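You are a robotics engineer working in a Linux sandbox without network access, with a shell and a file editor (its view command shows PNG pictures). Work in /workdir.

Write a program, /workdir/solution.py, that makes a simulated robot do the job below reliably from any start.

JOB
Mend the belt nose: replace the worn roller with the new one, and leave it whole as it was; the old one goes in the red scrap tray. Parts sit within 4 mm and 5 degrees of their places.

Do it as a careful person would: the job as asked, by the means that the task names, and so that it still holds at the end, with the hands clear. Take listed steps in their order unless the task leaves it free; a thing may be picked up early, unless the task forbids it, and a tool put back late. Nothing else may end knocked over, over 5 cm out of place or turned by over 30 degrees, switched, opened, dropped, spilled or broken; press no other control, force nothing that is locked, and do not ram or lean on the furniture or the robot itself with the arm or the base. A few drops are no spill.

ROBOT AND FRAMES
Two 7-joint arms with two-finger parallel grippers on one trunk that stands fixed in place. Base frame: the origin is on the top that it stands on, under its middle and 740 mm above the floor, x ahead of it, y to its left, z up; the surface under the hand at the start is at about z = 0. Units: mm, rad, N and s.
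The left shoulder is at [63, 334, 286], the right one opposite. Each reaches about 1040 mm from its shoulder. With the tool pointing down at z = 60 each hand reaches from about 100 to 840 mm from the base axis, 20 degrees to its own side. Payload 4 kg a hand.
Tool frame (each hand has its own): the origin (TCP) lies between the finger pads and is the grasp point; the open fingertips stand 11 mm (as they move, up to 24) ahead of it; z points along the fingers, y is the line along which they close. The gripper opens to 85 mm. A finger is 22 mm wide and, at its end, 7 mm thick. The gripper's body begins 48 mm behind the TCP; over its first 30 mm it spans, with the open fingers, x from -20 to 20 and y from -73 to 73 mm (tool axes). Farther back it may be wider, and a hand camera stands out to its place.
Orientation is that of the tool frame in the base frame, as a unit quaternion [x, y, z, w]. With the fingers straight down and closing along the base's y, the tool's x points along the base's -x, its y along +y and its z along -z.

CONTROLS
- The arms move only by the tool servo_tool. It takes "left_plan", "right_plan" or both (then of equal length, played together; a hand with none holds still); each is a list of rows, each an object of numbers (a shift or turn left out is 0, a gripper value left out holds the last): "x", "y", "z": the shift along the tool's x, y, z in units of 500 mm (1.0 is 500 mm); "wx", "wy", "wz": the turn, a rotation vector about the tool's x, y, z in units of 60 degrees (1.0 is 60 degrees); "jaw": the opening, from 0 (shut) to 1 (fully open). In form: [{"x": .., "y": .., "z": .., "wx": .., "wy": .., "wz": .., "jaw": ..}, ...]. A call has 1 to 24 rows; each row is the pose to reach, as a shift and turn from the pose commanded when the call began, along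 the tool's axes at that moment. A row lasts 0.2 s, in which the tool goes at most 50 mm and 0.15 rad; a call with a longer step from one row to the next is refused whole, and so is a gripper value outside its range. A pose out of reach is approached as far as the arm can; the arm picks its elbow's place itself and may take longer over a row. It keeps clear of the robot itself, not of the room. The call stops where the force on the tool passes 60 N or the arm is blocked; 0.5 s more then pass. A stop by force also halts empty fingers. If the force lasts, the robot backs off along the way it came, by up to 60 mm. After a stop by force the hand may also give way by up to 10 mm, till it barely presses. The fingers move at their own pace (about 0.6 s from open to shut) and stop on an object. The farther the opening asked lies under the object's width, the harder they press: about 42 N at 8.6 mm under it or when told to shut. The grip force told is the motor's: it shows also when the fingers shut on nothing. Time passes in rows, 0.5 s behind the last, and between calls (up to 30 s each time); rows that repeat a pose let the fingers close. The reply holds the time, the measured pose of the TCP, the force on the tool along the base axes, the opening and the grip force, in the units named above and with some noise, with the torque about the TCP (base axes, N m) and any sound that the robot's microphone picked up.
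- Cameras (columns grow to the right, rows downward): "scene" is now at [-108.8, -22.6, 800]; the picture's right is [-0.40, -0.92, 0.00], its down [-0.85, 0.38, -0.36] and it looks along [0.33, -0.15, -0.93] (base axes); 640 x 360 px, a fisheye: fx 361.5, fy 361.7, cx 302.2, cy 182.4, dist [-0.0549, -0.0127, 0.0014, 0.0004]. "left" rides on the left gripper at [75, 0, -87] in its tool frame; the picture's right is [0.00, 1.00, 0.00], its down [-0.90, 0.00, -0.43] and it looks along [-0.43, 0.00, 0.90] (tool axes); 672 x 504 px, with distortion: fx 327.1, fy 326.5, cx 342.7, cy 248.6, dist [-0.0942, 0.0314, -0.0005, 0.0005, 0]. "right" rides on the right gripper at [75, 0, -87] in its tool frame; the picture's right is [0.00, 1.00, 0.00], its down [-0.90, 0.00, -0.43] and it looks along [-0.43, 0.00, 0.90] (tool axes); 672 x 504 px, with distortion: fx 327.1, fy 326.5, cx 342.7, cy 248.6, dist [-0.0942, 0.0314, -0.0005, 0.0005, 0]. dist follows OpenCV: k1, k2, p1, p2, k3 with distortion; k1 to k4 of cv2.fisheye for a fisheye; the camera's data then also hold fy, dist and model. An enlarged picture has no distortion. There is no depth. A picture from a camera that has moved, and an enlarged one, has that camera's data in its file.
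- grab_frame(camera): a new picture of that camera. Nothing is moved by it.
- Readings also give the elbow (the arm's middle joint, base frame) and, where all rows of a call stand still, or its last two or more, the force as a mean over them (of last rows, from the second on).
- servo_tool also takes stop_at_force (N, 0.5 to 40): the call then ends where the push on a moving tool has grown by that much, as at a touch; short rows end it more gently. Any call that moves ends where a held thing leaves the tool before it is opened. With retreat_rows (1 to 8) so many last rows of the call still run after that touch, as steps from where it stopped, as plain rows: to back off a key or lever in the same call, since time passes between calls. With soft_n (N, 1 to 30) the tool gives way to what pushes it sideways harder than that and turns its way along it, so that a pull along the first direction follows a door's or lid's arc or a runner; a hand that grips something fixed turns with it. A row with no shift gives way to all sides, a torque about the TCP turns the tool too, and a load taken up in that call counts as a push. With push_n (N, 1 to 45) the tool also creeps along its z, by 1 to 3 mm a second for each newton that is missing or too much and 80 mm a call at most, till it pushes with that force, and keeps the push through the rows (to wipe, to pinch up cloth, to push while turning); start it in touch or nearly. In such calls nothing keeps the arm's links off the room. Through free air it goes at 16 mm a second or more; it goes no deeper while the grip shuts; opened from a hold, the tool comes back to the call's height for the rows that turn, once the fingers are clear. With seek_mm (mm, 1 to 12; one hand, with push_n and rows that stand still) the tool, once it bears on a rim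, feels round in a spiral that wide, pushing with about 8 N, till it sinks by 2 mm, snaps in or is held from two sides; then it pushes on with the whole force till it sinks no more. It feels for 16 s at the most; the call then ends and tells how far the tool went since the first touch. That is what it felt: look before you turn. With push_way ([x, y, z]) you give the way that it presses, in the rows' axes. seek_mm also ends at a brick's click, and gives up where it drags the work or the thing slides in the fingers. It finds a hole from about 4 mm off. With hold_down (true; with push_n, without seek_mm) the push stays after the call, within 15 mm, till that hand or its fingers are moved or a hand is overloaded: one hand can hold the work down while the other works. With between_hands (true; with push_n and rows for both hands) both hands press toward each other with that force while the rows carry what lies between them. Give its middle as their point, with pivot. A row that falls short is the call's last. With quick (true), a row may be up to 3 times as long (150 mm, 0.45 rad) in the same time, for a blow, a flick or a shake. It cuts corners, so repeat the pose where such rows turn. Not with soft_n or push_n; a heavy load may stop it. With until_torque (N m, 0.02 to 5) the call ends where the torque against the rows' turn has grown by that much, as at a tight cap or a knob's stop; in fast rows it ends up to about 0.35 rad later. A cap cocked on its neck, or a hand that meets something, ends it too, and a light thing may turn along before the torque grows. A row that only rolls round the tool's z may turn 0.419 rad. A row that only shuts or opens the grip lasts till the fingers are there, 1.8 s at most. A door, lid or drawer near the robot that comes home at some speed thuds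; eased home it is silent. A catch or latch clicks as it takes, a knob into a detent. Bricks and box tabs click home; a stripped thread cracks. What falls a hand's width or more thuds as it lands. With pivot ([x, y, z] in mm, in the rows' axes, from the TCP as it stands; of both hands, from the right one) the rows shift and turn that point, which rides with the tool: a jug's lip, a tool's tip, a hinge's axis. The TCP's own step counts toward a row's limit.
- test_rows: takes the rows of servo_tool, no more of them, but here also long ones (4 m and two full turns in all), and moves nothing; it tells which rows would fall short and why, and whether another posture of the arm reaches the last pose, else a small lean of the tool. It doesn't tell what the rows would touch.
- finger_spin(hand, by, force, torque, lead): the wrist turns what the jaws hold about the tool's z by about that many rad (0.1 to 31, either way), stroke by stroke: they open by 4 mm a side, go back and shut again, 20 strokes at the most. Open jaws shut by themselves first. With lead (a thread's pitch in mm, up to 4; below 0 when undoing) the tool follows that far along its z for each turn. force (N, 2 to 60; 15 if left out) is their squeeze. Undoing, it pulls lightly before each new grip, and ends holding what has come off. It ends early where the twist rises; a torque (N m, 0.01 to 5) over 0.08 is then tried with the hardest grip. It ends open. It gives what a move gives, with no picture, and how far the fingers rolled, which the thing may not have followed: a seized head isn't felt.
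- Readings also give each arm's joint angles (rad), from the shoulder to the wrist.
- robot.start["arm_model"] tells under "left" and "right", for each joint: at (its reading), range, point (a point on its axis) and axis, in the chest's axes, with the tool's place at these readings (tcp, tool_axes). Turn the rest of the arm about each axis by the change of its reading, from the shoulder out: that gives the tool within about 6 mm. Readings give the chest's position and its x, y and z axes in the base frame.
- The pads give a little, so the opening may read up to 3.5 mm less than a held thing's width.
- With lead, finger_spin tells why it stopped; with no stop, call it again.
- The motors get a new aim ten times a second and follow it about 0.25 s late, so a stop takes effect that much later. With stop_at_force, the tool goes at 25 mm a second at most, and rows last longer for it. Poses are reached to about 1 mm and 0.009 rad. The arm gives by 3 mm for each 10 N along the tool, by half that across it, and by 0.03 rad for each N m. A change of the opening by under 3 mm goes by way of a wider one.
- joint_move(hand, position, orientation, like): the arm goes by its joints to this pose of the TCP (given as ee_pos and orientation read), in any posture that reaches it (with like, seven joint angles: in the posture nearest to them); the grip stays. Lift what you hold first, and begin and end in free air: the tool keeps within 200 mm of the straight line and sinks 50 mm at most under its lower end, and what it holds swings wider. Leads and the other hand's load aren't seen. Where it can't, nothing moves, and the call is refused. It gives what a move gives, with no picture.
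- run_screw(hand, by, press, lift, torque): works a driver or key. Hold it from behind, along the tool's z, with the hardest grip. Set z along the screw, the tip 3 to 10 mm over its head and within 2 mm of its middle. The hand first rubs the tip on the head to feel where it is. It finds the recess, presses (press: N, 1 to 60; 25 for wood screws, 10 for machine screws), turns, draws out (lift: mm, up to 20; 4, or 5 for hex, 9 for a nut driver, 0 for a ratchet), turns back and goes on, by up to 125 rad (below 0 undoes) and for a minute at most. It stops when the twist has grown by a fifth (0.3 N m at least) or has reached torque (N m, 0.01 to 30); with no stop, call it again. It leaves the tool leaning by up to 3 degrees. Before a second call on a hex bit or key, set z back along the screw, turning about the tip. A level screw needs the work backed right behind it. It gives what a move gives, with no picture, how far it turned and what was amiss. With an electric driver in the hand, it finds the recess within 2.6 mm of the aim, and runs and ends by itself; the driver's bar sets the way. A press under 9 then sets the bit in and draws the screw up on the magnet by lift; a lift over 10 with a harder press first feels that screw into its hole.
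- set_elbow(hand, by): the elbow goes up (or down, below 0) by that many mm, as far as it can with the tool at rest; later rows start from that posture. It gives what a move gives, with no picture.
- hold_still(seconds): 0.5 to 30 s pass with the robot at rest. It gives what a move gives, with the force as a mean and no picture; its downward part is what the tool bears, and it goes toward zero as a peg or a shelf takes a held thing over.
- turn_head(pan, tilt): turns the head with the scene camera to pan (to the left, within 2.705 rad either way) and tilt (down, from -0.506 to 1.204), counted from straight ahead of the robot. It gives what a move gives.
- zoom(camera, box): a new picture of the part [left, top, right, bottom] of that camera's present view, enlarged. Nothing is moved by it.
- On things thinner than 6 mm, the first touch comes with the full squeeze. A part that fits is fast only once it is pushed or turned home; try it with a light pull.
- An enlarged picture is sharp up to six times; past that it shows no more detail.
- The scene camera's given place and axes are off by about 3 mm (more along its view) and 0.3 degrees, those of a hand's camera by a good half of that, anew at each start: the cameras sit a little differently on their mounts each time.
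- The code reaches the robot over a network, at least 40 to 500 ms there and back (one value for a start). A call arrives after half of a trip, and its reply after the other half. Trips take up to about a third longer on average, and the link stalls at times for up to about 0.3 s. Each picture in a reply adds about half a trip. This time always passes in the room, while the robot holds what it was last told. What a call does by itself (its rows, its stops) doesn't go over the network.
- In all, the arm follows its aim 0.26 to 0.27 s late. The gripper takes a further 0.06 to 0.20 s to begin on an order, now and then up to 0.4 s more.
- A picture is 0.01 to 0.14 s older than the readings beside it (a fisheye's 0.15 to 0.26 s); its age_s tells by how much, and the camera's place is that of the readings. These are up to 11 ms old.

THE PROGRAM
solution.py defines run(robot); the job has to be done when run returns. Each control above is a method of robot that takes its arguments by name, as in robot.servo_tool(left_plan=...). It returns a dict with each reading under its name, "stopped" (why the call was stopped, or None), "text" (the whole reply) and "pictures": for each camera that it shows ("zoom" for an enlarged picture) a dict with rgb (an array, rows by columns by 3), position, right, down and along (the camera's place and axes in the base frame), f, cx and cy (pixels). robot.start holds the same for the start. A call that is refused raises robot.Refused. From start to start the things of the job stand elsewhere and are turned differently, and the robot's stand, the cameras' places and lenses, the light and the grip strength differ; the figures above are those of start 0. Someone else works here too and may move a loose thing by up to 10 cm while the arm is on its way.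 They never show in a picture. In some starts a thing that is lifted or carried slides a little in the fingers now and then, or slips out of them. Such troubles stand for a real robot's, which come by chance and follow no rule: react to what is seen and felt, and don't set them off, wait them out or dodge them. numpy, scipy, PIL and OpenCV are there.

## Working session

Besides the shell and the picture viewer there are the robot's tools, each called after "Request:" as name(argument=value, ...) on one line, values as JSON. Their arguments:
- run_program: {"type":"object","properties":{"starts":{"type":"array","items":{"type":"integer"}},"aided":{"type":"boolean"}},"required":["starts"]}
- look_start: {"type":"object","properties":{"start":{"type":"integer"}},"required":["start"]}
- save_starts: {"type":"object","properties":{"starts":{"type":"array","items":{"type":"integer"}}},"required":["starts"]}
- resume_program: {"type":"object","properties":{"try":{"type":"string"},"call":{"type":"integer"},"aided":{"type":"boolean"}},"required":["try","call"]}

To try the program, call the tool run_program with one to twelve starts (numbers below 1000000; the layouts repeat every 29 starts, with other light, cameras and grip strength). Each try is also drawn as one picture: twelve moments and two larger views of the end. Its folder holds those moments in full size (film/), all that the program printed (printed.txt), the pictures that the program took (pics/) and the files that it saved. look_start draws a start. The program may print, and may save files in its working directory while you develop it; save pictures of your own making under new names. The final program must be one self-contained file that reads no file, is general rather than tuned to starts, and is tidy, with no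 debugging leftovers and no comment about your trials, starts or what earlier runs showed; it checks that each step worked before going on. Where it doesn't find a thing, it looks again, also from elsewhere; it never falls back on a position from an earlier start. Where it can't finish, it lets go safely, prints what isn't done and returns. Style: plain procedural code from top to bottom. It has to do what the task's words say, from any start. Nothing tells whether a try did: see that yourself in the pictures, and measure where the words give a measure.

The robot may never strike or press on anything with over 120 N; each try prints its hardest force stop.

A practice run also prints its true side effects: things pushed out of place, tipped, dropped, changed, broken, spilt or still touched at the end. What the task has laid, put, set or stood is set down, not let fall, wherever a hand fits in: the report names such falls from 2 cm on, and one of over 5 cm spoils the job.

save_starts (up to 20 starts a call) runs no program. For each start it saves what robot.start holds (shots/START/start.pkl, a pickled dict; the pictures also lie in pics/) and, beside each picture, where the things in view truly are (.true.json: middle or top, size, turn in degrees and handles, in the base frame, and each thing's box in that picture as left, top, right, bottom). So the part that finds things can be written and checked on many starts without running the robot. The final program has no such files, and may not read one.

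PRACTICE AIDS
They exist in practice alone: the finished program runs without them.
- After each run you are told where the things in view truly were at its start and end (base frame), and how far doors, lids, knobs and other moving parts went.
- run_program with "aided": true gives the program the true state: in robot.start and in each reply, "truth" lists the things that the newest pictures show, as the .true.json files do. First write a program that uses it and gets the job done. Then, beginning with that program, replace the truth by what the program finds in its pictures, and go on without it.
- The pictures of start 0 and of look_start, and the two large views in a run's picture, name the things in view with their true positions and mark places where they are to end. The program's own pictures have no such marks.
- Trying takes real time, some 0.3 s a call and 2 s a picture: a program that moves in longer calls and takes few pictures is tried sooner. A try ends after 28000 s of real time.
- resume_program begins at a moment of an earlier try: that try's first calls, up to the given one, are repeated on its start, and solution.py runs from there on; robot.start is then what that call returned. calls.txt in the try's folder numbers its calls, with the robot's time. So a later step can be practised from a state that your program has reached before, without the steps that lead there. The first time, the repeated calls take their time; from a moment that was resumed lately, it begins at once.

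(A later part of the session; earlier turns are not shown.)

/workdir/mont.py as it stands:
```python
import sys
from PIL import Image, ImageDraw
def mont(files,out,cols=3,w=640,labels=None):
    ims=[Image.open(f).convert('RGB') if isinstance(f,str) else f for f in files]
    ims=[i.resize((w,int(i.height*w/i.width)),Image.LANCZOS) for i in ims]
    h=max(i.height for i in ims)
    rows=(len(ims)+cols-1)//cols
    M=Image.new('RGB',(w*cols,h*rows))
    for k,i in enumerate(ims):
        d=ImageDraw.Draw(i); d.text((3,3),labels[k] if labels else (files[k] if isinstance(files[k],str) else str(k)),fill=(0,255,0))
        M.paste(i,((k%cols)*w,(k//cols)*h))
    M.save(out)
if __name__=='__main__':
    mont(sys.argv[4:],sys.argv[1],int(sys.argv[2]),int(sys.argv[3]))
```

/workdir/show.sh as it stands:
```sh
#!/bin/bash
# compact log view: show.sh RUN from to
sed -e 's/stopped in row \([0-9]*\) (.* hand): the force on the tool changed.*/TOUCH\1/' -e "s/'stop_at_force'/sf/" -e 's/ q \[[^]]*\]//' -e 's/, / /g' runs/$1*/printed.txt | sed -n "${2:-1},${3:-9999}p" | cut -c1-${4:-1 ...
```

Request:
run_program(starts=[0,1,2,3,5,11], aided=true)

```text
start 0: the program ran to its end; ended at 211 s after 106 calls; force stops 0; side effects: none; picture: runs/008_start0/film.png
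truly, at the start (base frame, mm): new roller middle [50.0, -178.0, 18.0], turned -124.0 degrees; keeper clip middle [94.0, -214.0, 71.0], turned -45.0 degrees; keeper clip middle [281.0, -401.0, 71.0], turned -45.0 degrees; worn roller middle [187.0, -308.0, 40.0], turned -45.0 degrees; red scrap tray top [393.0, -491.0, 4.0], turned -45.0 degrees; leaflet middle [318.0, -26.0, 133.0], turned -34.0 degrees; scrap tray middle [393.0, -491.0, 15.0], turned -45.0 degrees
truly, at the end (base frame, mm): new roller middle [186.0, -307.0, 40.0], turned 135.0 degrees; keeper clip middle [94.0, -214.0, 71.0], turned -45.0 degrees; keeper clip middle [281.0, -401.0, 71.0], turned -45.0 degrees; worn roller middle [397.0, -495.0, 22.0], turned -135.0 degrees; red scrap tray top [393.0, -491.0, 4.0], turned -45.0 degrees; scrap tray middle [393.0, -491.0, 15.0], turned -45.0 degrees; leaflet middle [318.0, -26.0, 133.0], turned -34.0 degrees
 [361.0, -331.4, 87.0] e=1.3/0.007 F [-0.3, 0.2, -0.1] T [-0.02, -0.02, -0.05] w 35.6 0.0 q [0.3, 0.4, 0.3, 2.2, -0.1, 0.6, 0.8]   
t=183.1 [358.9, -334.3, 42.3] e=1.8/0.006 F [-0.5, 0.4, 0.1] T [0.01, 0.03, 0.05] w 35.6 0.2 q [0.2, 0.5, 0.2, 2.3, -0.1, 0.4, 0.9] {'stop_at_force': 10}  
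t=184.6 [357.4, -336.6, 41.3] e=1.1/0.005 F [-0.8, 0.5, 0.0] T [-0.04, 0.0, -0.01] w 35.6 0.0 q [0.2, 0.5, 0.2, 2.3, -0.1, 0.4, 0.9]   
t=186.1 [359.1, -335.3, 41.3] e=1.1/0.003 F [0.2, 0.0, -0.8] T [0.0, 0.05, 0.01] w 35.6 0.1 q [0.2, 0.5, 0.2, 2.3, -0.1, 0.4, 0.9]   
t=187.6 [358.1, -335.6, 42.3] e=0.7/0.005 F [0.4, 0.4, 1.1] T [0.01, 0.0, 0.03] w 35.6 0.0 q [0.2, 0.5, 0.2, 2.3, -0.1, 0.4, 0.9]   
t=189.1 [358.1, -335.6, 42.2] e=0.0/0.000 F [0.1, 0.0, 0.3] T [-0.02, 0.02, 0.01] w 13.8 41.4 q [0.2, 0.5, 0.2, 2.3, -0.1, 0.4, 0.9] {'jaw': 0}  
t=190.7 [357.8, -335.5, 51.6] e=0.7/0.000 F [0.3, 0.4, -0.3] T [0.02, 0.03, -0.02] w 13.8 42.0 q [0.2, 0.5, 0.2, 2.3, -0.1, 0.4, 0.9]   
  # route 0.45 14
t=195.1 [283.7, -400.6, 111.0] e=2.1/0.008 F [-0.2, 0.1, -0.4] T [-0.01, 0.03, -0.01] w 13.8 41.7 q [0.1, 0.2, 0.3, 2.4, 0.0, 0.6, 1.0]   
t=196.6 [281.6, -400.8, 108.9] e=1.3/0.003 F [-0.3, 0.4, -0.3] T [0.01, 0.02, -0.01] w 13.8 41.6 q [0.1, 0.2, 0.3, 2.4, 0.0, 0.5, 1.0]   
t=198.1 [280.6, -399.6, 106.5] e=1.8/0.003 F [-0.1, -0.1, 0.0] T [-0.02, -0.01, 0.0] w 13.8 41.5 q [0.1, 0.2, 0.3, 2.4, 0.0, 0.5, 1.0]   
t=199.7 [281.2, -399.7, 107.9] e=0.8/0.006 F [-1.2, 0.1, -0.6] T [-0.02, -0.02, 0.0] w 13.8 41.9 q [0.1, 0.2, 0.3, 2.4, 0.0, 0.5, 1.0]   
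  # truth keeper clip [281.0, -402.0, 83.0] -45.0 0 [66.0, 100.0] in tool [ 0.9  1.4 25. ]
t=203.2 [281.9, -399.7, 96.1] e=6.5/0.002 F [1.4, 4.1, 1.1] T [0.0, -0.1, -0.04] w 13.8 42.1 q [0.1, 0.3, 0.3, 2.4, 0.0, 0.5, 1.0] {'stop_at_force': 14} ['heard: snap'] stopped in row 10 (right hand): the force on the tool changed by as much as was asked; the commanded pose now lies on the row's line, as far along as the tool got
  # clip at [0.5 0.2 0.4]
t=206.0 [281.9, -400.7, 95.8] e=0.0/0.000 F [0.3, 0.4, 1.2] T [-0.01, 0.0, -0.02] w 35.5 0.0 q [0.1, 0.3, 0.3, 2.4, 0.0, 0.5, 1.0] {'jaw': 36.0}  
t=207.9 [284.3, -397.5, 140.0] e=1.1/0.002 F [0.1, 0.3, 0.5] T [0.01, 0.0, -0.02] w 35.5 0.1 q [0.1, 0.2, 0.3, 2.4, 0.1, 0.7, 1.0]   
  # truth keeper clip [281.0, -401.0, 71.0] -45.0 0 [54.0, 88.0] in tool [ 2.6  0.1 69.1]
t=210.8 [286.7, -399.0, 241.6] e=3.3/0.000 F [0.1, -0.1, 0.2] T [0.0, 0.01, 0.01] w 35.5 0.1 q [0.1, -0.1, 0.3, 2.1, 0.1, 1.1, 0.9]

start 1: the program ran to its end; ended at 166 s after 102 calls; force stops 0; side effects: none; picture: runs/008_start1/film.png
truly, at the start (base frame, mm): new roller middle [189.0, -156.0, 18.0], turned 155.0 degrees; keeper clip middle [94.0, -214.0, 71.0], turned -45.0 degrees; keeper clip middle [281.0, -401.0, 71.0], turned -45.0 degrees; worn roller middle [187.0, -308.0, 40.0], turned -45.0 degrees; red scrap tray top [392.0, -491.0, 4.0], turned -45.0 degrees; leaflet middle [380.0, -68.0, 133.0], turned -45.0 degrees; scrap tray middle [392.0, -491.0, 15.0], turned -45.0 degrees
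truly, at the end (base frame, mm): new roller middle [187.0, -308.0, 40.0], turned 135.0 degrees; keeper clip middle [94.0, -214.0, 71.0], turned -45.0 degrees; keeper clip middle [281.0, -401.0, 71.0], turned -45.0 degrees; worn roller middle [397.0, -494.0, 22.0], turned -135.0 degrees; red scrap tray top [392.0, -491.0, 4.0], turned -45.0 degrees; scrap tray middle [392.0, -491.0, 15.0], turned -45.0 degrees; leaflet middle [380.0, -68.0, 133.0], turned -45.0 degrees
 2.2, 0.2, 0.6, 0.5]   
  # truth keeper clip [355.0, -335.0, 17.0] -45.0 0 [0.0, 34.0] in tool [ 0.1 -2.8 66.9]
  # route 0.0 3
t=141.3 [360.7, -329.9, 87.3] e=1.6/0.004 F [0.6, 0.2, -0.8] T [0.0, -0.01, 0.02] w 35.5 0.0 q [-0.0, 0.4, -0.1, 2.2, 0.2, 0.6, 0.5]   
t=144.1 [354.0, -333.8, 43.0] e=2.5/0.005 F [0.1, 0.1, 0.6] T [-0.02, 0.05, 0.0] w 35.5 0.0 q [0.0, 0.5, -0.1, 2.3, 0.2, 0.4, 0.5] {'stop_at_force': 10}  
t=145.3 [356.7, -333.8, 40.8] e=1.0/0.004 F [0.9, 0.2, 0.3] T [0.01, -0.01, -0.02] w 35.5 0.1 q [0.0, 0.5, -0.1, 2.3, 0.2, 0.4, 0.5]   
t=146.5 [356.8, -333.8, 42.1] e=0.8/0.006 F [-0.6, -0.5, -0.3] T [0.03, 0.0, -0.04] w 35.5 0.0 q [0.0, 0.5, -0.1, 2.3, 0.2, 0.4, 0.5]   
t=147.6 [356.9, -333.8, 42.1] e=0.8/0.006 F [0.2, -0.2, 0.5] T [0.0, -0.02, -0.02] w 35.5 0.0 q [0.0, 0.5, -0.1, 2.3, 0.2, 0.4, 0.5]   
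t=148.6 [356.0, -333.9, 41.6] e=0.0/0.000 F [-0.6, -0.1, 0.4] T [-0.01, -0.01, -0.02] w 13.8 41.1 q [0.0, 0.5, -0.1, 2.3, 0.2, 0.4, 0.5] {'jaw': 0}  
t=150.0 [356.4, -332.8, 52.2] e=1.3/0.000 F [0.6, 0.0, 0.1] T [0.0, 0.03, -0.01] w 13.8 40.6 q [0.0, 0.5, -0.1, 2.3, 0.2, 0.5, 0.5]   
  # route 0.45 14
t=154.0 [282.2, -401.8, 112.1] e=1.6/0.003 F [0.4, -0.4, 0.2] T [0.02, 0.0, 0.01] w 13.8 40.7 q [-0.3, 0.2, -0.1, 2.4, 0.2, 0.6, 0.8]   
t=155.2 [281.1, -400.7, 108.3] e=0.9/0.007 F [0.5, -0.7, -0.2] T [0.03, 0.0, -0.02] w 13.8 40.7 q [-0.3, 0.2, -0.1, 2.4, 0.2, 0.6, 0.8]   
t=156.4 [281.1, -400.5, 107.1] e=0.8/0.003 F [-0.5, 0.2, -0.1] T [0.0, -0.03, 0.0] w 13.8 41.0 q [-0.3, 0.3, -0.1, 2.4, 0.2, 0.6, 0.8]   
t=157.5 [282.4, -399.6, 107.0] e=1.2/0.003 F [-0.9, -0.3, 0.4] T [-0.02, 0.02, -0.03] w 13.8 40.5 q [-0.3, 0.3, -0.1, 2.4, 0.2, 0.6, 0.8]   
  # truth keeper clip [280.0, -402.0, 83.0] -45.0 0 [66.0, 100.0] in tool [-0.9 -0.  24.2]
t=160.4 [282.7, -398.9, 94.9] e=5.5/0.005 F [0.4, 4.8, 12.5] T [-0.03, 0.01, -0.03] w 13.8 41.4 q [-0.3, 0.3, -0.1, 2.4, 0.2, 0.5, 0.8] {'stop_at_force': 14} ['heard: snap'] 
  # clip at [ 1.7  0.1 -0.8]
t=162.2 [282.7, -398.8, 94.8] e=0.0/0.000 F [-0.8, 0.4, 0.7] T [-0.01, 0.02, 0.04] w 35.5 0.2 q [-0.3, 0.3, -0.1, 2.4, 0.2, 0.5, 0.7] {'jaw': 36.0}  
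t=163.8 [284.4, -396.9, 133.7] e=6.2/0.005 F [-0.2, 0.4, 0.3] T [-0.01, 0.01, 0.01] w 35.5 0.1 q [-0.3, 0.2, -0.1, 2.4, 0.2, 0.7, 0.8]   
  # truth keeper clip [281.0, -401.0, 71.0] -45.0 0 [54.0, 88.0] in tool [ 1.5  0.5 62.9]
t=165.8 [284.6, -396.8, 235.2] e=1.5/0.000 F [-0.3, 0.4, -1.3] T [-0.02, 0.01, 0.03] w 35.5 0.0 q [-0.3, -0.0, -0.1, 2.2, 0.1, 1.1, 0.9]

start 2: the program ran to its end; ended at 188 s after 104 calls; force stops 0; side effects: none; picture: runs/008_start2/film.png
truly, at the start (base frame, mm): new roller middle [40.0, -202.0, 18.0], turned -127.0 degrees; keeper clip middle [94.0, -214.0, 71.0], turned -45.0 degrees; keeper clip middle [281.0, -401.0, 71.0], turned -45.0 degrees; worn roller middle [187.0, -308.0, 40.0], turned -45.0 degrees; red scrap tray top [393.0, -491.0, 4.0], turned -45.0 degrees; scrap tray middle [393.0, -491.0, 15.0], turned -45.0 degrees; leaflet middle [357.0, -126.0, 133.0], turned -46.0 degrees
truly, at the end (base frame, mm): new roller middle [187.0, -308.0, 40.0], turned 135.0 degrees; keeper clip middle [94.0, -214.0, 71.0], turned -45.0 degrees; keeper clip middle [281.0, -401.0, 71.0], turned -45.0 degrees; worn roller middle [397.0, -496.0, 22.0], turned -135.0 degrees; red scrap tray top [393.0, -491.0, 4.0], turned -45.0 degrees; scrap tray middle [393.0, -491.0, 15.0], turned -45.0 degrees; leaflet middle [357.0, -126.0, 133.0], turned -46.0 degrees
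0.9]   
  # truth keeper clip [46.0, -109.0, 22.0] -45.0 0 [5.0, 39.0] in tool [ 2.5  0.4 63.9]
  # clip plan 9.0 0 0.14
  # route 0.0 3
t=159.8 [53.5, -102.9, 91.6] e=1.0/0.003 F [0.0, -1.0, -0.5] T [0.03, 0.02, 0.0] w 35.5 0.0 q [1.0, 0.4, -0.5, 2.4, 0.2, 0.5, -0.9]   
  # truth keeper clip [46.0, -109.0, 22.0] -45.0 0 [5.0, 39.0] in tool [ 1.6 -0.9 70.2]
  # route 0.0 3
t=161.5 [52.5, -101.2, 91.7] e=1.1/0.004 F [0.4, 0.5, -0.8] T [-0.04, -0.01, -0.02] w 35.5 0.0 q [1.1, 0.4, -0.5, 2.4, 0.2, 0.5, -0.9]   
t=164.3 [47.5, -106.8, 47.2] e=0.5/0.004 F [-0.2, -0.6, -0.8] T [-0.05, 0.01, 0.01] w 35.5 0.0 q [1.2, 0.5, -0.4, 2.4, 0.3, 0.3, -1.0] {'stop_at_force': 10}  
t=165.5 [47.5, -107.4, 47.4] e=0.0/0.000 F [0.3, 0.0, -0.4] T [0.01, -0.02, -0.04] w 14.0 38.8 q [1.2, 0.5, -0.4, 2.4, 0.3, 0.3, -1.0] {'jaw': 0}  
t=166.9 [48.3, -106.6, 57.1] e=1.2/0.000 F [-0.5, 0.8, 0.3] T [0.0, 0.0, -0.01] w 14.0 38.9 q [1.1, 0.5, -0.4, 2.4, 0.2, 0.4, -1.0]   
  # route 1.16 32
t=173.9 [256.0, -303.6, 136.6] e=1.5/0.004 F [-0.5, 0.0, -0.7] T [-0.02, 0.02, 0.02] w 14.0 38.6 q [0.1, 0.1, -0.2, 2.4, 0.1, 0.7, 0.4]   
t=176.5 [281.6, -400.2, 111.7] e=0.9/0.002 F [-0.3, -0.1, 0.7] T [0.03, -0.03, -0.03] w 14.0 39.1 q [-0.2, 0.3, -0.0, 2.4, 0.2, 0.6, 0.7]   
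t=177.7 [282.8, -400.6, 107.8] e=1.1/0.002 F [0.2, 0.0, -0.4] T [-0.01, 0.02, 0.01] w 14.0 38.9 q [-0.2, 0.3, -0.0, 2.4, 0.2, 0.6, 0.7]   
t=178.9 [281.9, -399.5, 108.6] e=0.7/0.002 F [-0.1, -0.5, 0.4] T [0.0, 0.0, 0.0] w 14.0 39.2 q [-0.2, 0.3, -0.0, 2.4, 0.2, 0.6, 0.7]   
  # truth keeper clip [280.0, -401.0, 83.0] -45.0 0 [66.0, 101.0] in tool [ 1.6 -0.2 25.7]
t=181.8 [282.5, -398.9, 96.0] e=6.0/0.004 F [0.4, -0.6, 0.3] T [0.02, 0.0, -0.02] w 14.0 38.4 q [-0.1, 0.3, 0.0, 2.4, 0.3, 0.5, 0.7] {'stop_at_force': 14} ['heard: snap'] stopped in row 11 (right hand): the force on the tool changed by as much as was asked; the commanded pose now lies on the row's line, as far along as the tool got
  # clip at [ 0.6  0.3 -0.1]
t=184.1 [282.5, -398.9, 96.0] e=0.0/0.000 F [0.4, -0.3, -0.2] T [-0.03, 0.01, -0.04] w 35.5 0.1 q [-0.1, 0.3, 0.0, 2.4, 0.3, 0.5, 0.7] {'jaw': 36.0}  
t=185.8 [287.5, -393.9, 139.8] e=0.6/0.000 F [-0.2, -0.4, 0.1] T [0.03, 0.0, 0.02] w 35.5 0.1 q [-0.1, 0.2, -0.0, 2.3, 0.2, 0.7, 0.7]   
  # truth keeper clip [281.0, -401.0, 71.0] -45.0 0 [54.0, 88.0] in tool [ 1.4  0.2 69.5]
t=187.9 [287.0, -393.3, 239.6] e=0.8/0.000 F [0.4, 0.3, 0.0] T [0.01, -0.03, -0.01] w 35.5 0.1 q [-0.1, -0.0, -0.0, 2.1, 0.1, 1.1, 0.8]

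start 3: the program ran to its end; ended at 220 s after 112 calls; force stops 1, the hardest at 63 N; side effects: none; picture: runs/008_start3/film.png
truly, at the start (base frame, mm): new roller middle [9.0, -188.0, 18.0], turned 43.0 degrees; keeper clip middle [94.0, -214.0, 71.0], turned -45.0 degrees; keeper clip middle [281.0, -401.0, 71.0], turned -45.0 degrees; worn roller middle [187.0, -308.0, 40.0], turned -45.0 degrees; red scrap tray top [393.0, -491.0, 4.0], turned -45.0 degrees; scrap tray middle [393.0, -491.0, 15.0], turned -45.0 degrees; leaflet middle [286.0, -38.0, 133.0], turned -44.0 degrees
truly, at the end (base frame, mm): new roller middle [9.0, -188.0, 18.0], turned 43.0 degrees; keeper clip middle [102.0, -221.0, 72.0], turned -43.0 degrees; keeper clip middle [281.0, -401.0, 71.0], turned -45.0 degrees; worn roller middle [391.0, -490.0, 22.0], turned -135.0 degrees; red scrap tray top [393.0, -491.0, 4.0], turned -45.0 degrees; scrap tray middle [393.0, -491.0, 15.0], turned -45.0 degrees; leaflet middle [286.0, -38.0, 133.0], turned -44.0 degrees
   
  # truth keeper clip [365.0, -331.0, 17.0] -44.0 0 [0.0, 34.0] in tool [ 1.3  0.7 71.1]
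  # route 0.0 3
t=191.2 [370.3, -326.6, 85.9] e=1.1/0.006 F [-0.4, 0.3, 1.1] T [0.01, -0.02, -0.01] w 36.7 0.1 q [0.4, 0.5, 0.4, 2.2, -0.2, 0.6, 1.0]   
t=194.2 [365.5, -330.4, 42.8] e=1.4/0.008 F [-0.2, -0.9, -0.1] T [-0.03, 0.0, 0.01] w 36.7 0.1 q [0.3, 0.6, 0.3, 2.2, -0.3, 0.5, 1.0] {'stop_at_force': 10}  
t=195.6 [366.7, -330.3, 41.5] e=0.8/0.008 F [0.0, 0.3, 0.5] T [-0.02, -0.01, -0.01] w 36.7 0.0 q [0.3, 0.6, 0.4, 2.2, -0.3, 0.4, 1.0]   
t=197.1 [366.1, -329.5, 40.7] e=1.0/0.008 F [-0.5, -0.2, -0.2] T [0.03, 0.03, -0.01] w 36.7 0.1 q [0.3, 0.6, 0.4, 2.2, -0.3, 0.4, 1.0]   
t=198.5 [366.8, -329.1, 41.9] e=1.0/0.006 F [-0.3, -0.1, 0.0] T [0.0, -0.03, 0.01] w 36.7 0.1 q [0.3, 0.6, 0.3, 2.2, -0.3, 0.5, 1.0]   
t=199.9 [366.6, -328.5, 41.7] e=0.0/0.000 F [0.4, -0.6, 0.3] T [-0.01, 0.01, -0.01] w 14.0 40.1 q [0.3, 0.6, 0.3, 2.2, -0.3, 0.4, 1.0] {'jaw': 0}  
t=201.5 [366.6, -329.6, 51.4] e=1.1/0.000 F [-0.7, 0.0, -0.4] T [-0.04, -0.01, 0.0] w 14.0 39.6 q [0.3, 0.5, 0.4, 2.2, -0.2, 0.5, 1.0]   
  # route 0.45 15
t=206.1 [282.2, -401.2, 112.1] e=1.1/0.001 F [1.0, 0.0, 0.0] T [-0.02, 0.03, -0.01] w 14.0 40.1 q [0.2, 0.2, 0.5, 2.4, -0.1, 0.6, 1.1]   
t=207.5 [281.1, -399.8, 107.5] e=0.8/0.001 F [0.3, 0.0, -0.1] T [0.03, 0.01, -0.01] w 14.0 39.1 q [0.2, 0.3, 0.5, 2.4, -0.1, 0.5, 1.1]   
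t=208.9 [281.9, -400.2, 107.3] e=0.5/0.001 F [0.9, 0.4, -0.2] T [-0.02, 0.01, 0.03] w 14.0 39.7 q [0.2, 0.3, 0.5, 2.4, -0.1, 0.5, 1.1]   
  # truth keeper clip [280.0, -402.0, 83.0] -45.0 0 [66.0, 100.0] in tool [-0.  -0.1 24.4]
t=212.1 [282.6, -399.0, 95.5] e=6.0/0.003 F [0.4, -1.0, 0.9] T [0.06, -0.03, -0.03] w 14.0 39.4 q [0.2, 0.3, 0.5, 2.4, -0.1, 0.5, 1.1] {'stop_at_force': 14} ['heard: snap'] stopped in row 10 (right hand): the force on the tool changed by as much as was asked; the commanded pose now lies on the row's line, as far along as the tool got
  # clip at [ 1.6  0.3 -0.2]
t=214.8 [282.6, -399.0, 95.4] e=0.0/0.000 F [-0.9, 0.8, 0.5] T [-0.01, -0.02, 0.02] w 35.6 0.0 q [0.2, 0.3, 0.5, 2.4, -0.1, 0.5, 1.1] {'jaw': 36.0}  
t=216.7 [285.0, -396.0, 140.1] e=1.0/0.002 F [-0.8, 0.2, 0.4] T [0.02, -0.01, 0.02] w 35.6 0.1 q [0.3, 0.2, 0.5, 2.4, 0.0, 0.7, 1.0]   
  # truth keeper clip [281.0, -401.0, 71.0] -45.0 0 [54.0, 88.0] in tool [ 0.7  0.6 69.4]
t=219.4 [283.6, -395.8, 241.3] e=1.9/0.000 F [-0.3, 0.2, 1.1] T [0.01, 0.03, 0.0] w 35.6 0.0 q [0.3, -0.1, 0.5, 2.2, 0.1, 1.1, 0.9]

start 5: the program ran to its end; ended at 193 s after 102 calls; force stops 0; side effects: none; picture: runs/008_start5/film.png
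truly, at the start (base frame, mm): new roller middle [37.0, -91.0, 30.0], turned -135.0 degrees; keeper clip middle [94.0, -214.0, 71.0], turned -45.0 degrees; keeper clip middle [281.0, -401.0, 71.0], turned -45.0 degrees; worn roller middle [187.0, -308.0, 40.0], turned -45.0 degrees; red scrap tray top [392.0, -491.0, 4.0], turned -45.0 degrees; leaflet middle [459.0, -106.0, 133.0], turned -40.0 degrees; scrap tray middle [392.0, -491.0, 15.0], turned -45.0 degrees
truly, at the end (base frame, mm): new roller middle [187.0, -307.0, 40.0], turned 135.0 degrees; keeper clip middle [94.0, -214.0, 71.0], turned -45.0 degrees; keeper clip middle [281.0, -401.0, 71.0], turned -45.0 degrees; worn roller middle [398.0, -497.0, 22.0], turned -135.0 degrees; red scrap tray top [392.0, -491.0, 4.0], turned -45.0 degrees; scrap tray middle [392.0, -491.0, 15.0], turned -45.0 degrees; leaflet middle [459.0, -106.0, 133.0], turned -40.0 degrees
truth keeper clip [357.0, -336.0, 17.0] -45.0 0 [0.0, 34.0] in tool [ 1.4  0.7 68.6]
  # route 0.0 3
t=165.7 [361.5, -331.1, 86.6] e=0.4/0.006 F [-0.4, -0.2, 0.8] T [0.02, 0.02, 0.0] w 35.9 0.1 q [-0.1, 0.4, -0.2, 2.2, 0.2, 0.6, 0.5]   
t=168.6 [358.1, -336.2, 42.8] e=1.8/0.007 F [0.1, 0.4, -0.1] T [-0.02, -0.03, 0.02] w 35.9 0.1 q [-0.0, 0.6, -0.1, 2.2, 0.3, 0.4, 0.4] {'stop_at_force': 10}  
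t=169.9 [358.4, -334.3, 42.5] e=1.0/0.004 F [-0.8, -0.3, -0.1] T [0.03, -0.03, 0.01] w 35.9 0.1 q [-0.0, 0.5, -0.1, 2.3, 0.3, 0.4, 0.4]   
t=171.3 [358.5, -335.6, 41.6] e=0.8/0.006 F [0.0, 0.1, 0.5] T [-0.02, -0.02, -0.03] w 35.9 0.1 q [-0.0, 0.6, -0.1, 2.3, 0.3, 0.4, 0.4]   
t=172.7 [358.6, -334.4, 41.5] e=0.6/0.004 F [0.4, -0.4, -0.3] T [0.01, -0.04, 0.02] w 35.9 0.0 q [-0.0, 0.5, -0.1, 2.3, 0.3, 0.4, 0.4]   
t=174.0 [358.5, -334.3, 41.5] e=0.0/0.000 F [-0.4, -0.7, 0.3] T [0.03, 0.0, -0.01] w 13.8 26.4 q [-0.0, 0.6, -0.1, 2.3, 0.3, 0.4, 0.4] {'jaw': 0}  
t=175.5 [358.6, -334.5, 51.2] e=0.4/0.002 F [-0.5, 0.5, -0.5] T [0.02, -0.02, 0.01] w 13.8 26.1 q [-0.0, 0.5, -0.1, 2.3, 0.3, 0.5, 0.4]   
  # route 0.45 14
t=179.8 [281.8, -401.1, 110.6] e=1.3/0.006 F [0.7, 0.0, -1.1] T [0.02, 0.0, 0.01] w 13.8 26.1 q [-0.3, 0.2, -0.2, 2.4, 0.2, 0.6, 0.7]   
t=181.2 [281.8, -400.3, 108.3] e=0.6/0.008 F [0.2, 0.2, 0.0] T [0.01, 0.0, 0.0] w 13.8 26.0 q [-0.4, 0.3, -0.2, 2.4, 0.2, 0.6, 0.8]   
t=182.5 [281.7, -400.1, 108.2] e=0.6/0.005 F [-0.3, 0.5, -1.2] T [-0.03, -0.01, 0.02] w 13.8 26.0 q [-0.3, 0.3, -0.2, 2.4, 0.3, 0.6, 0.7]   
  # truth keeper clip [280.0, -402.0, 84.0] -45.0 0 [67.0, 101.0] in tool [-0.   0.  24.3]
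t=185.9 [282.4, -399.1, 95.2] e=5.7/0.008 F [0.2, 0.7, 0.7] T [0.0, 0.0, -0.05] w 13.8 25.8 q [-0.3, 0.3, -0.2, 2.4, 0.3, 0.5, 0.7] {'stop_at_force': 14} ['heard: snap'] stopped in row 11 (right hand): the force on the tool changed by as much as was asked; the commanded pose now lies on the row's line, as far along as the tool got
  # clip at [ 1.5  0.1 -0.5]
t=188.3 [282.4, -399.1, 95.2] e=0.0/0.000 F [0.0, 0.9, 0.5] T [0.01, 0.0, -0.01] w 36.1 0.1 q [-0.3, 0.3, -0.2, 2.4, 0.3, 0.5, 0.7] {'jaw': 36.0}  
t=190.0 [286.3, -396.0, 138.7] e=1.5/0.002 F [-0.9, -0.7, 0.1] T [-0.01, 0.0, -0.02] w 36.1 0.1 q [-0.4, 0.2, -0.2, 2.4, 0.2, 0.7, 0.8]   
  # truth keeper clip [281.0, -401.0, 71.0] -45.0 0 [54.0, 88.0] in tool [-0.3 -0.7 68.1]
t=192.5 [285.5, -395.2, 240.6] e=2.2/0.000 F [-0.1, 0.0, -0.3] T [-0.04, 0.03, -0.02] w 36.1 0.0 q [-0.4, -0.0, -0.2, 2.1, 0.1, 1.1, 0.9]

start 11: the program ran to its end; ended at 170 s after 100 calls; force stops 0; side effects: none; picture: runs/008_start11/film.png
truly, at the start (base frame, mm): new roller middle [385.0, 477.0, 30.0], turned -45.0 degrees; keeper clip middle [281.0, 401.0, 71.0], turned -135.0 degrees; keeper clip middle [94.0, 214.0, 71.0], turned -135.0 degrees; worn roller middle [187.0, 308.0, 40.0], turned -135.0 degrees; red scrap tray top [253.0, 225.0, 4.0], turned 133.0 degrees; leaflet middle [492.0, 141.0, 133.0], turned -123.0 degrees; scrap tray middle [253.0, 225.0, 15.0], turned 133.0 degrees
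truly, at the end (base frame, mm): new roller middle [187.0, 308.0, 40.0], turned -135.0 degrees; keeper clip middle [281.0, 401.0, 71.0], turned -135.0 degrees; keeper clip middle [94.0, 214.0, 71.0], turned -135.0 degrees; worn roller middle [254.0, 223.0, 22.0], turned -137.0 degrees; red scrap tray top [253.0, 225.0, 4.0], turned 133.0 degrees; scrap tray middle [253.0, 225.0, 15.0], turned 133.0 degrees; leaflet middle [492.0, 141.0, 133.0], turned -123.0 degrees
8 [192.1, 19.9, 86.9] e=0.9/0.004 F [0.6, -0.4, -0.7] T [0.01, 0.03, 0.0] w 35.5 0.0 q [1.1, 0.5, -0.0, 2.1, -0.0, 0.7, -0.3]   
t=144.5 [188.8, 23.3, 41.7] e=0.6/0.007 F [-0.1, -0.5, 0.7] T [-0.01, 0.04, 0.0] w 35.5 0.2 q [1.1, 0.6, -0.0, 2.1, -0.0, 0.5, -0.3] {'stop_at_force': 10}  
t=145.7 [188.8, 23.1, 41.9] e=0.8/0.008 F [0.3, -0.2, 0.7] T [-0.02, 0.02, -0.01] w 35.5 0.0 q [1.1, 0.6, -0.0, 2.1, -0.0, 0.5, -0.3]   
t=146.9 [189.9, 24.3, 41.4] e=0.9/0.008 F [0.0, 0.0, 1.3] T [0.0, 0.0, -0.01] w 35.5 0.1 q [1.1, 0.6, -0.0, 2.1, -0.0, 0.5, -0.3]   
t=148.1 [188.6, 24.3, 42.4] e=1.0/0.004 F [0.1, -0.3, -1.1] T [-0.02, -0.01, 0.0] w 35.5 0.1 q [1.1, 0.6, -0.0, 2.1, -0.0, 0.5, -0.3]   
t=149.2 [188.7, 24.4, 42.5] e=0.0/0.000 F [-0.3, -0.1, 0.0] T [-0.02, 0.01, -0.02] w 14.5 43.9 q [1.1, 0.6, -0.0, 2.1, -0.0, 0.5, -0.3] {'jaw': 0}  
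t=150.6 [187.7, 24.6, 52.0] e=1.1/0.000 F [-0.4, -0.6, 0.3] T [-0.02, 0.02, 0.04] w 14.5 43.8 q [1.1, 0.6, -0.0, 2.1, -0.0, 0.6, -0.3]   
  # route 0.45 32
t=156.6 [280.5, 319.6, 104.6] e=1.9/0.003 F [0.7, 0.3, 0.2] T [-0.05, 0.03, 0.0] w 14.5 44.0 q [0.2, 0.2, 0.1, 2.4, 0.1, 0.5, 0.6]   
t=159.2 [279.4, 399.3, 111.7] e=2.5/0.006 F [0.8, 0.3, -0.4] T [0.03, -0.02, -0.01] w 14.5 44.1 q [-0.1, 0.2, 0.2, 2.4, 0.1, 0.6, 0.9]   
t=160.4 [282.1, 400.5, 107.8] e=0.5/0.009 F [0.0, 0.3, 0.4] T [0.0, 0.0, 0.03] w 14.5 44.0 q [-0.1, 0.2, 0.2, 2.4, 0.1, 0.5, 0.9]   
t=161.6 [282.2, 400.5, 107.7] e=0.5/0.004 F [0.3, -0.4, 0.0] T [0.02, 0.02, 0.01] w 14.5 44.4 q [-0.1, 0.2, 0.2, 2.4, 0.1, 0.5, 0.9]   
  # truth keeper clip [282.0, 401.0, 82.0] -135.0 0 [65.0, 99.0] in tool [ 2.2 -0.2 25.6]
t=164.3 [281.5, 400.3, 96.1] e=6.4/0.006 F [-1.6, -0.3, 0.5] T [-0.03, 0.04, -0.01] w 14.5 43.8 q [-0.1, 0.3, 0.2, 2.4, 0.1, 0.5, 0.9] {'stop_at_force': 14} ['heard: snap'] stopped in row 10 (left hand): the force on the tool changed by as much as was asked; the commanded pose now lies on the row's line, as far along as the tool got
  # clip at [0.2 0.2 0.4]
t=166.3 [282.4, 400.2, 96.2] e=0.0/0.000 F [0.1, 0.5, -0.1] T [0.0, 0.01, -0.01] w 35.4 0.1 q [-0.1, 0.3, 0.2, 2.4, 0.1, 0.5, 0.9] {'jaw': 36.0}  
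t=167.9 [285.7, 398.1, 140.2] e=1.5/0.000 F [-0.2, 0.3, -0.2] T [0.02, -0.02, 0.01] w 35.4 0.0 q [-0.0, 0.2, 0.2, 2.4, 0.1, 0.7, 0.9]   
  # truth keeper clip [281.0, 401.0, 71.0] -135.0 0 [54.0, 88.0] in tool [ 2.1  1.2 69.4]
t=170.0 [285.3, 396.3, 240.9] e=2.0/0.003 F [0.2, -0.3, -0.5] T [0.0, -0.02, 0.0] w 35.4 0.0 q [-0.0, -0.0, 0.1, 2.1, 0.1, 1.1, 0.9]
```

```bash
cd /workdir; for s in 0 1 2 3 5 11; do echo "== $s"; grep -E "truth|plan|seated|park|clip at" runs/008_start$s/printed.txt | sed -e 's/, / /g' -e 's/  # //' -e 's/truth //' | awk '/in tool/{n=split($0,a," "); z=a[n]+0; if (z>45) next} {print}' | cut -c1-110; done | grep -v "clip plan" | head -120
```

```text
== 0
park [ 356.7 -336.3    0. ] 1.01 54.0
keeper clip [282.0 -402.0 86.0] -45.0 0 [70.0 103.0] in tool [ 1.1  0.4 25.6]
keeper clip [357.0 -335.0 26.0] -45.0 0 [9.0 43.0] in tool [ 1.5 -0.  25.2]
park [ 257.7 -265.6    0. ] 6.03 34.0
keeper clip [94.0 -214.0 86.0] -45.0 0 [69.0 103.0] in tool [ 4.5  0.6 26.9]
keeper clip [259.0 -266.0 27.0] -45.0 0 [10.0 44.0] in tool [ 4.9 -0.4 27.1]
roller plan lean -15.0 depth 9 pick 1 20.0 0.49 place 0 0.0 0.18 1.42
worn roller [186.0 -308.0 85.0] -45.0 0 [67.0 103.0] in tool [-0.4  0.3  9.3]
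worn roller [395.0 -490.0 63.0] -135.0 20 [39.0 86.0] in tool [ 0.2 -0.2  9.2]
scrap tray [393.0 -491.0 15.0] -45.0 0 [0.0 30.0] in tool [-14.2  -0.9  55. ]
roller plan lean 18.0 depth 12 pick 1 -12.0 4.78 place 0 -16.0 0.39 6.45
new roller [49.0 -179.0 35.0] -124.0 0 [17.0 53.0] in tool [-0.9  0.1 13.4]
new roller [186.0 -307.0 82.0] 134.0 4 [63.0 101.0] in tool [-0.8  0.  12.5]
seated at [ 0.   0.7 40.8]
new roller [187.0 -307.0 40.0] 135.0 3 [21.0 59.0] in tool [-0.5 -0.2 13. ]
keeper clip [94.0 -215.0 82.0] -45.0 1 [65.0 99.0] in tool [ 4.1  0.5 27.5]
clip at [0.5 0.  0.2]
keeper clip [281.0 -402.0 83.0] -45.0 0 [66.0 100.0] in tool [ 0.9  1.4 25. ]
clip at [0.5 0.2 0.4]
== 1
park [ 356.7 -336.3    0. ] 1.01 54.0
keeper clip [282.0 -401.0 88.0] -45.0 0 [71.0 105.0] in tool [ 1.6 -0.2 23.8]
keeper clip [358.0 -335.0 28.0] -45.0 0 [11.0 45.0] in tool [ 0.9  0.5 23.7]
park [  59.7 -152.4    0. ] 5.11 34.0
keeper clip [94.0 -214.0 86.0] -45.0 0 [69.0 103.0] in tool [ 4.1 -0.2 27.1]
keeper clip [59.0 -153.0 26.0] -45.0 0 [9.0 43.0] in tool [ 3.4 -0.  26.5]
roller plan lean -15.0 depth 9 pick 1 20.0 0.49 place 0 0.0 0.18 1.42
worn roller [186.0 -308.0 86.0] -45.0 0 [68.0 104.0] in tool [0.5 0.2 9.7]
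worn roller [391.0 -491.0 60.0] -135.0 19 [36.0 83.0] in tool [0.9 0.2 9.6]
roller plan lean 21.0 depth 9 pick 1 0.0 0.13 place 0 -16.0 0.31 1.43
new roller [189.0 -156.0 36.0] 155.0 0 [18.0 54.0] in tool [0.  0.2 9.3]
new roller [186.0 -308.0 82.0] 135.0 16 [59.0 105.0] in tool [-0.3  0.4  9.2]
seated at [ 0.7  0.5 39.8]
new roller [188.0 -308.0 40.0] 135.0 16 [18.0 62.0] in tool [-0.  -0.2  8.8]
keeper clip [59.0 -153.0 17.0] -45.0 0 [0.0 34.0] in tool [ 1.2 -2.4 72. ]
keeper clip [93.0 -214.0 83.0] -45.0 0 [66.0 100.0] in tool [ 4.  -0.4 26.2]
clip at [ 0.2 -0.3 -0.8]
keeper clip [280.0 -402.0 83.0] -45.0 0 [66.0 100.0] in tool [-0.9 -0.  24.2]
clip at [ 1.7  0.1 -0.8]
== 2
park [  45.6 -110.     0. ] 10.26 34.0
keeper clip [282.0 -402.0 87.0] -45.0 0 [70.0 104.0] in tool [ 2.   0.5 24.5]
keeper clip [46.0 -109.0 26.0] -45.0 0 [9.0 43.0] in tool [ 1.9 -0.1 24.8]
park [ 144.6 -237.3    0. ] 33.18 4.0
keeper clip [94.0 -215.0 87.0] -45.0 0 [70.0 104.0] in tool [ 3.9  0.3 26.2]
keeper clip [153.0 -227.0 26.0] -45.0 2 [8.0 44.0] in tool [ 3.6 -0.1 26.3]
roller plan lean -15.0 depth 9 pick 1 20.0 0.49 place 0 0.0 0.18 1.42
worn roller [187.0 -308.0 85.0] -45.0 0 [67.0 103.0] in tool [0.1 0.3 8.9]
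worn roller [392.0 -491.0 61.0] -135.0 20 [38.0 85.0] in tool [-0.8 -0.2  9.1]
roller plan lean 15.0 depth 12 pick 1 -16.0 18.57 place 0 -20.0 0.49 20.25
new roller [41.0 -204.0 33.0] -127.0 90 [15.0 52.0] in tool [ 0.4 -0.2 13.3]
new roller [187.0 -309.0 80.0] 135.0 86 [61.0 100.0] in tool [ 0.7 -0.3 13.8]
seated at [-0.1  0.5 41.2]
new roller [187.0 -308.0 40.0] 135.0 86 [21.0 59.0] in tool [ 0.4  0.1 13.2]
keeper clip [154.0 -227.0 25.0] -45.0 0 [8.0 42.0] in tool [ 3.6  0.3 71. ]
keeper clip [94.0 -214.0 83.0] -45.0 0 [66.0 100.0] in tool [ 3.6  0.3 25.9]
clip at [ 0.4 -0.3 -0.6]
keeper clip [280.0 -401.0 83.0] -45.0 0 [66.0 101.0] in tool [ 1.6 -0.2 25.7]
clip at [ 0.6  0.3 -0.1]
== 3
park [ 356.7 -336.3    0. ] 1.01 54.0
keeper clip [282.0 -401.0 87.0] -45.0 0 [70.0 104.0] in tool [ 1.9 -0.  24.7]
keeper clip [358.0 -336.0 28.0] -45.0 1 [10.0 45.0] in tool [ 1.8 -0.5 23.9]
park [ 328.4 -364.6    0. ] 26.05 12.0
keeper clip [95.0 -215.0 87.0] -45.0 0 [70.0 104.0] in tool [ 4.4  0.1 26.6]
keeper clip [330.0 -362.0 30.0] -45.0 42 [1.0 59.0] in tool [ 8.  -0.3 29.1]
roller plan lean -15.0 depth 9 pick 1 20.0 0.49 place 0 0.0 0.18 1.42
worn roller [188.0 -307.0 87.0] -45.0 0 [69.0 104.0] in tool [-0.4  0.3  8.6]
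worn roller [393.0 -492.0 60.0] -135.0 18 [38.0 83.0] in tool [-1.1  0.3 10.5]
roller plan lean 30.0 depth 12 pick 0 -4.0 0.02 place 0 -4.0 0.02 1.8
new roller [9.0 -188.0 18.0] 43.0 102 [-3.0 39.0] in tool [12.1  1.  34.4]
seated at [-0.3  0.5 37.4]
keeper clip [331.0 -360.0 29.0] -45.0 44 [0.0 59.0] in tool [ 4.5 -2.3 60. ]
keeper clip [96.0 -214.0 82.0] -44.0 48 [51.0 114.0] in tool [ 3.7  1.1 29.3]
clip at [ 4.2 -1.  12.7]
keeper clip [280.0 -402.0 83.0] -45.0 0 [66.0 100.0] in tool [-0.  -0.1 24.4]
clip at [ 1.6  0.3 -0.2]
== 5
park [ 356.7 -336.3    0. ] 1.01 54.0
keeper clip [281.0 -400.0 86.0] -45.0 0 [69.0 103.0] in tool [ 2.2 -0.5 24.2]
keeper clip [356.0 -335.0 28.0] -45.0 1 [11.0 45.0] in tool [ 1.8 -0.4 24.4]
park [ 271.9 -251.4    0. ] 1.83 54.0
keeper clip [93.0 -215.0 87.0] -45.0 0 [70.0 104.0] in tool [ 3.9 -0.1 27.6]
keeper clip [271.0 -252.0 24.0] -45.0 0 [7.0 41.0] in tool [ 4.1 -0.1 26.6]
roller plan lean -15.0 depth 9 pick 1 20.0 0.49 place 0 0.0 0.18 1.42
worn roller [187.0 -309.0 84.0] -45.0 0 [66.0 103.0] in tool [-0.7 -0.1  9.2]
worn roller [391.0 -490.0 61.0] -135.0 19 [39.0 84.0] in tool [-0.4  0.2  9.2]
roller plan lean 18.0 depth 12 pick 1 20.0 1.13 place 0 -16.0 0.38 3.15
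new roller [38.0 -91.0 49.0] -135.0 2 [30.0 67.0] in tool [-0.5 -0.1 11.7]
new roller [187.0 -307.0 82.0] 135.0 38 [57.0 107.0] in tool [-0.8 -0.  12. ]
seated at [-0.4 -0.1 40. ]
new roller [187.0 -307.0 40.0] 135.0 38 [15.0 65.0] in tool [-0.4 -0.7 11.9]
keeper clip [94.0 -213.0 82.0] -45.0 1 [65.0 100.0] in tool [ 4.9 -0.6 27.5]
clip at [-0.2 -0.3  0.2]
keeper clip [280.0 -402.0 84.0] -45.0 0 [67.0 101.0] in tool [-0.   0.  24.3]
clip at [ 1.5  0.1 -0.5]
== 11
park [187.   25.2   0. ] 3.93 53.0
keeper clip [281.0 400.0 86.0] -135.0 0 [69.0 103.0] in tool [ 1.5  0.3 24.8]
keeper clip [187.0 24.0 26.0] -135.0 0 [10.0 43.0] in tool [ 2.5  0.1 24.8]
park [ 45.6 138.3   0. ] 1.01 52.0
keeper clip [94.0 215.0 87.0] -135.0 0 [70.0 104.0] in tool [ 4.5  0.  25.8]
keeper clip [46.0 138.0 29.0] -135.0 0 [12.0 46.0] in tool [ 3.8  0.1 26.2]
roller plan lean 21.0 depth 9 pick 1 16.0 0.31 place 1 0.0 0.2 1.49
worn roller [187.0 308.0 85.0] -135.0 0 [67.0 103.0] in tool [-0.   0.2  9.7]
worn roller [252.0 225.0 63.0] -137.0 16 [40.0 86.0] in tool [ 0.2  0.6 10.2]
roller plan lean -15.0 depth 3 pick 0 0.0 0.05 place 1 -20.0 0.52 0.82
new roller [386.0 478.0 48.0] -45.0 0 [30.0 66.0] in tool [0.7 0.1 2.9]
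new roller [186.0 308.0 83.0] -135.0 20 [60.0 106.0] in tool [ 0.6 -0.1  2.9]
seated at [ 0.3 -0.8 39.4]
new roller [188.0 307.0 40.0] -135.0 20 [17.0 63.0] in tool [ 0.5 -0.4  2.3]
keeper clip [95.0 214.0 83.0] -135.0 0 [66.0 100.0] in tool [ 4.9 -0.4 26.4]
clip at [ 0.7 -0.3 -0.1]
keeper clip [282.0 401.0 82.0] -135.0 0 [65.0 99.0] in tool [ 2.2 -0.2 25.6]
clip at [0.2 0.2 0.4]
```

```bash
cd /workdir; grep -n "roller plan" runs/008_start3/printed.txt; ./show.sh 008_start3 55 78 260
```

```text
35:  # roller plan lean -15.0 depth 9 pick 1 20.0 0.49 place 0 0.0 0.18 1.42
53:  # roller plan lean 30.0 depth 12 pick 0 -4.0 0.02 place 0 -4.0 0.02 1.8
t=103.9 [106.0 -161.7 104.5] e=1.5/0.004 F [-0.5 0.6 -0.2] T [0.0 -0.03 -0.03] w 57.9 0.2   
t=106.3 [37.1 -158.4 77.8] e=5.6/0.004 F [0.5 0.9 -0.3] T [-0.05 -0.03 -0.01] w 57.9 0.2   
  # truth new roller [9.0 -188.0 18.0] 43.0 102 [-3.0 39.0] in tool [-5.1 -1.6 72.2]
  # route 0.0 3
t=108.6 [26.4 -166.5 68.3] e=1.6/0.005 F [-0.5 0.2 0.9] T [0.01 -0.02 -0.01] w 57.9 0.0   
t=111.3 [13.1 -180.2 36.9] e=9.1/0.004 F [-0.3 0.6 1.1] T [0.03 0.01 -0.02] w 57.9 0.1 {sf: 10}  TOUCH6
t=114.0 [12.9 -180.5 35.0] e=7.2/0.027 F [-3.3 6.7 20.3] T [0.27 0.68 -0.11] w 60.0 7.3   
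t=116.0 [10.5 -179.5 32.8] e=6.4/0.023 F [-11.9 15.5 37.1] T [0.53 1.24 -0.3] w 62.3 17.6   
t=117.4 [13.3 -181.6 33.8] e=5.7/0.023 F [-13.7 18.4 52.5] T [0.85 1.82 -0.41] w 63.4 22.3   
t=118.5 [13.1 -180.4 35.6] e=0.0/0.000 F [0.0 0.7 -0.2] T [-0.04 0.05 0.01] w 61.0 1.3 {'jaw': 0}  stopped in row 1 (right hand): the force on the tool passed its limit at 63 N (the readings are from after the stop); the commanded pose is now the measured one
t=120.3 [12.4 -181.3 53.7] e=1.1/0.014 F [0.2 0.0 0.0] T [0.0 0.01 0.04] w 60.8 0.0   
  # truth new roller [9.0 -188.0 18.0] 43.0 102 [-3.0 39.0] in tool [12.1  1.  34.4]
  # route 0.5 24
t=127.3 [192.2 -311.0 97.8] e=1.0/0.003 F [0.0 -0.6 0.2] T [0.0 0.0 0.0] w 60.8 0.1   
t=128.5 [192.2 -310.7 98.1] e=1.2/0.003 F [-0.3 0.5 0.3] T [0.0 0.0 -0.01] w 60.8 0.1   
t=129.9 [191.2 -312.4 92.2] e=0.9/0.005 F [-0.1 0.8 -0.9] T [0.0 -0.03 -0.01] w 60.8 0.1   
t=131.3 [192.3 -311.1 92.1] e=0.9/0.003 F [0.2 -0.2 -0.4] T [-0.01 0.02 0.0] w 60.8 0.0   
t=132.8 [191.2 -312.2 93.2] e=1.1/0.003 F [-0.2 0.4 -0.3] T [-0.02 0.01 0.0] w 60.8 0.1   
  # truth new roller [9.0 -188.0 18.0] 43.0 102 [-3.0 39.0] in tool [-148.8   35.1  175.8]
t=137.7 [191.9 -311.2 47.8] e=0.7/0.003 F [0.4 -0.5 0.0] T [0.02 0.03 0.0] w 60.8 0.2 {sf: 10}  
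  # seated at [-0.3  0.5 37.4]
  # truth new roller [9.0 -188.0 18.0] 43.0 102 [-3.0 39.0] in tool [-171.2   40.4  136.3]
t=139.4 [192.0 -311.3 47.8] e=0.0/0.000 F [-0.3 -0.5 -0.7] T [-0.04 0.01 -0.01] w 49.5 0.0 {'jaw': 50}  
t=141.2 [214.3 -328.7 94.0] e=1.5/0.002 F [-0.7 -0.6 -0.1] T [0.01 0.0 0.01] w 49.5 0.1   
```

```bash
cd /workdir; ls runs/008_start3/pics/*.png | tr '\n' ' ' | sed 's#runs/008_start3/pics/##g'; python3 - <<'EOF'
import glob,sys
sys.path.insert(0,'/workdir')
from mont import mont
a=sorted(glob.glob('/workdir/runs/008_start3/pics/*right.png')); b=sorted(glob.glob('/workdir/runs/008_start1/pics/*right.png'));c=sorted(glob.glob('/workdir/runs/008_start5/pics/*right.png'))
mont([a[8],a[9],b[4],c[8],c[9],'/workdir/runs/001_start0/pics/005_zoom.png'],'/tmp/m.png',3,672)
EOF
```

```text
000_left.png 000_right.png 000_scene.png 002_scene.png 014_right.png 017_right.png 030_right.png 034_right.png 050_right.png 054_right.png 055_right.png 064_right.png 075_right.png 082_right.png 085_right.png 088_right.png 091_right.png 093_right.png 108_right.png 114_right.png 116_right.png 119_right.png 132_right.png 137_right.png 
```

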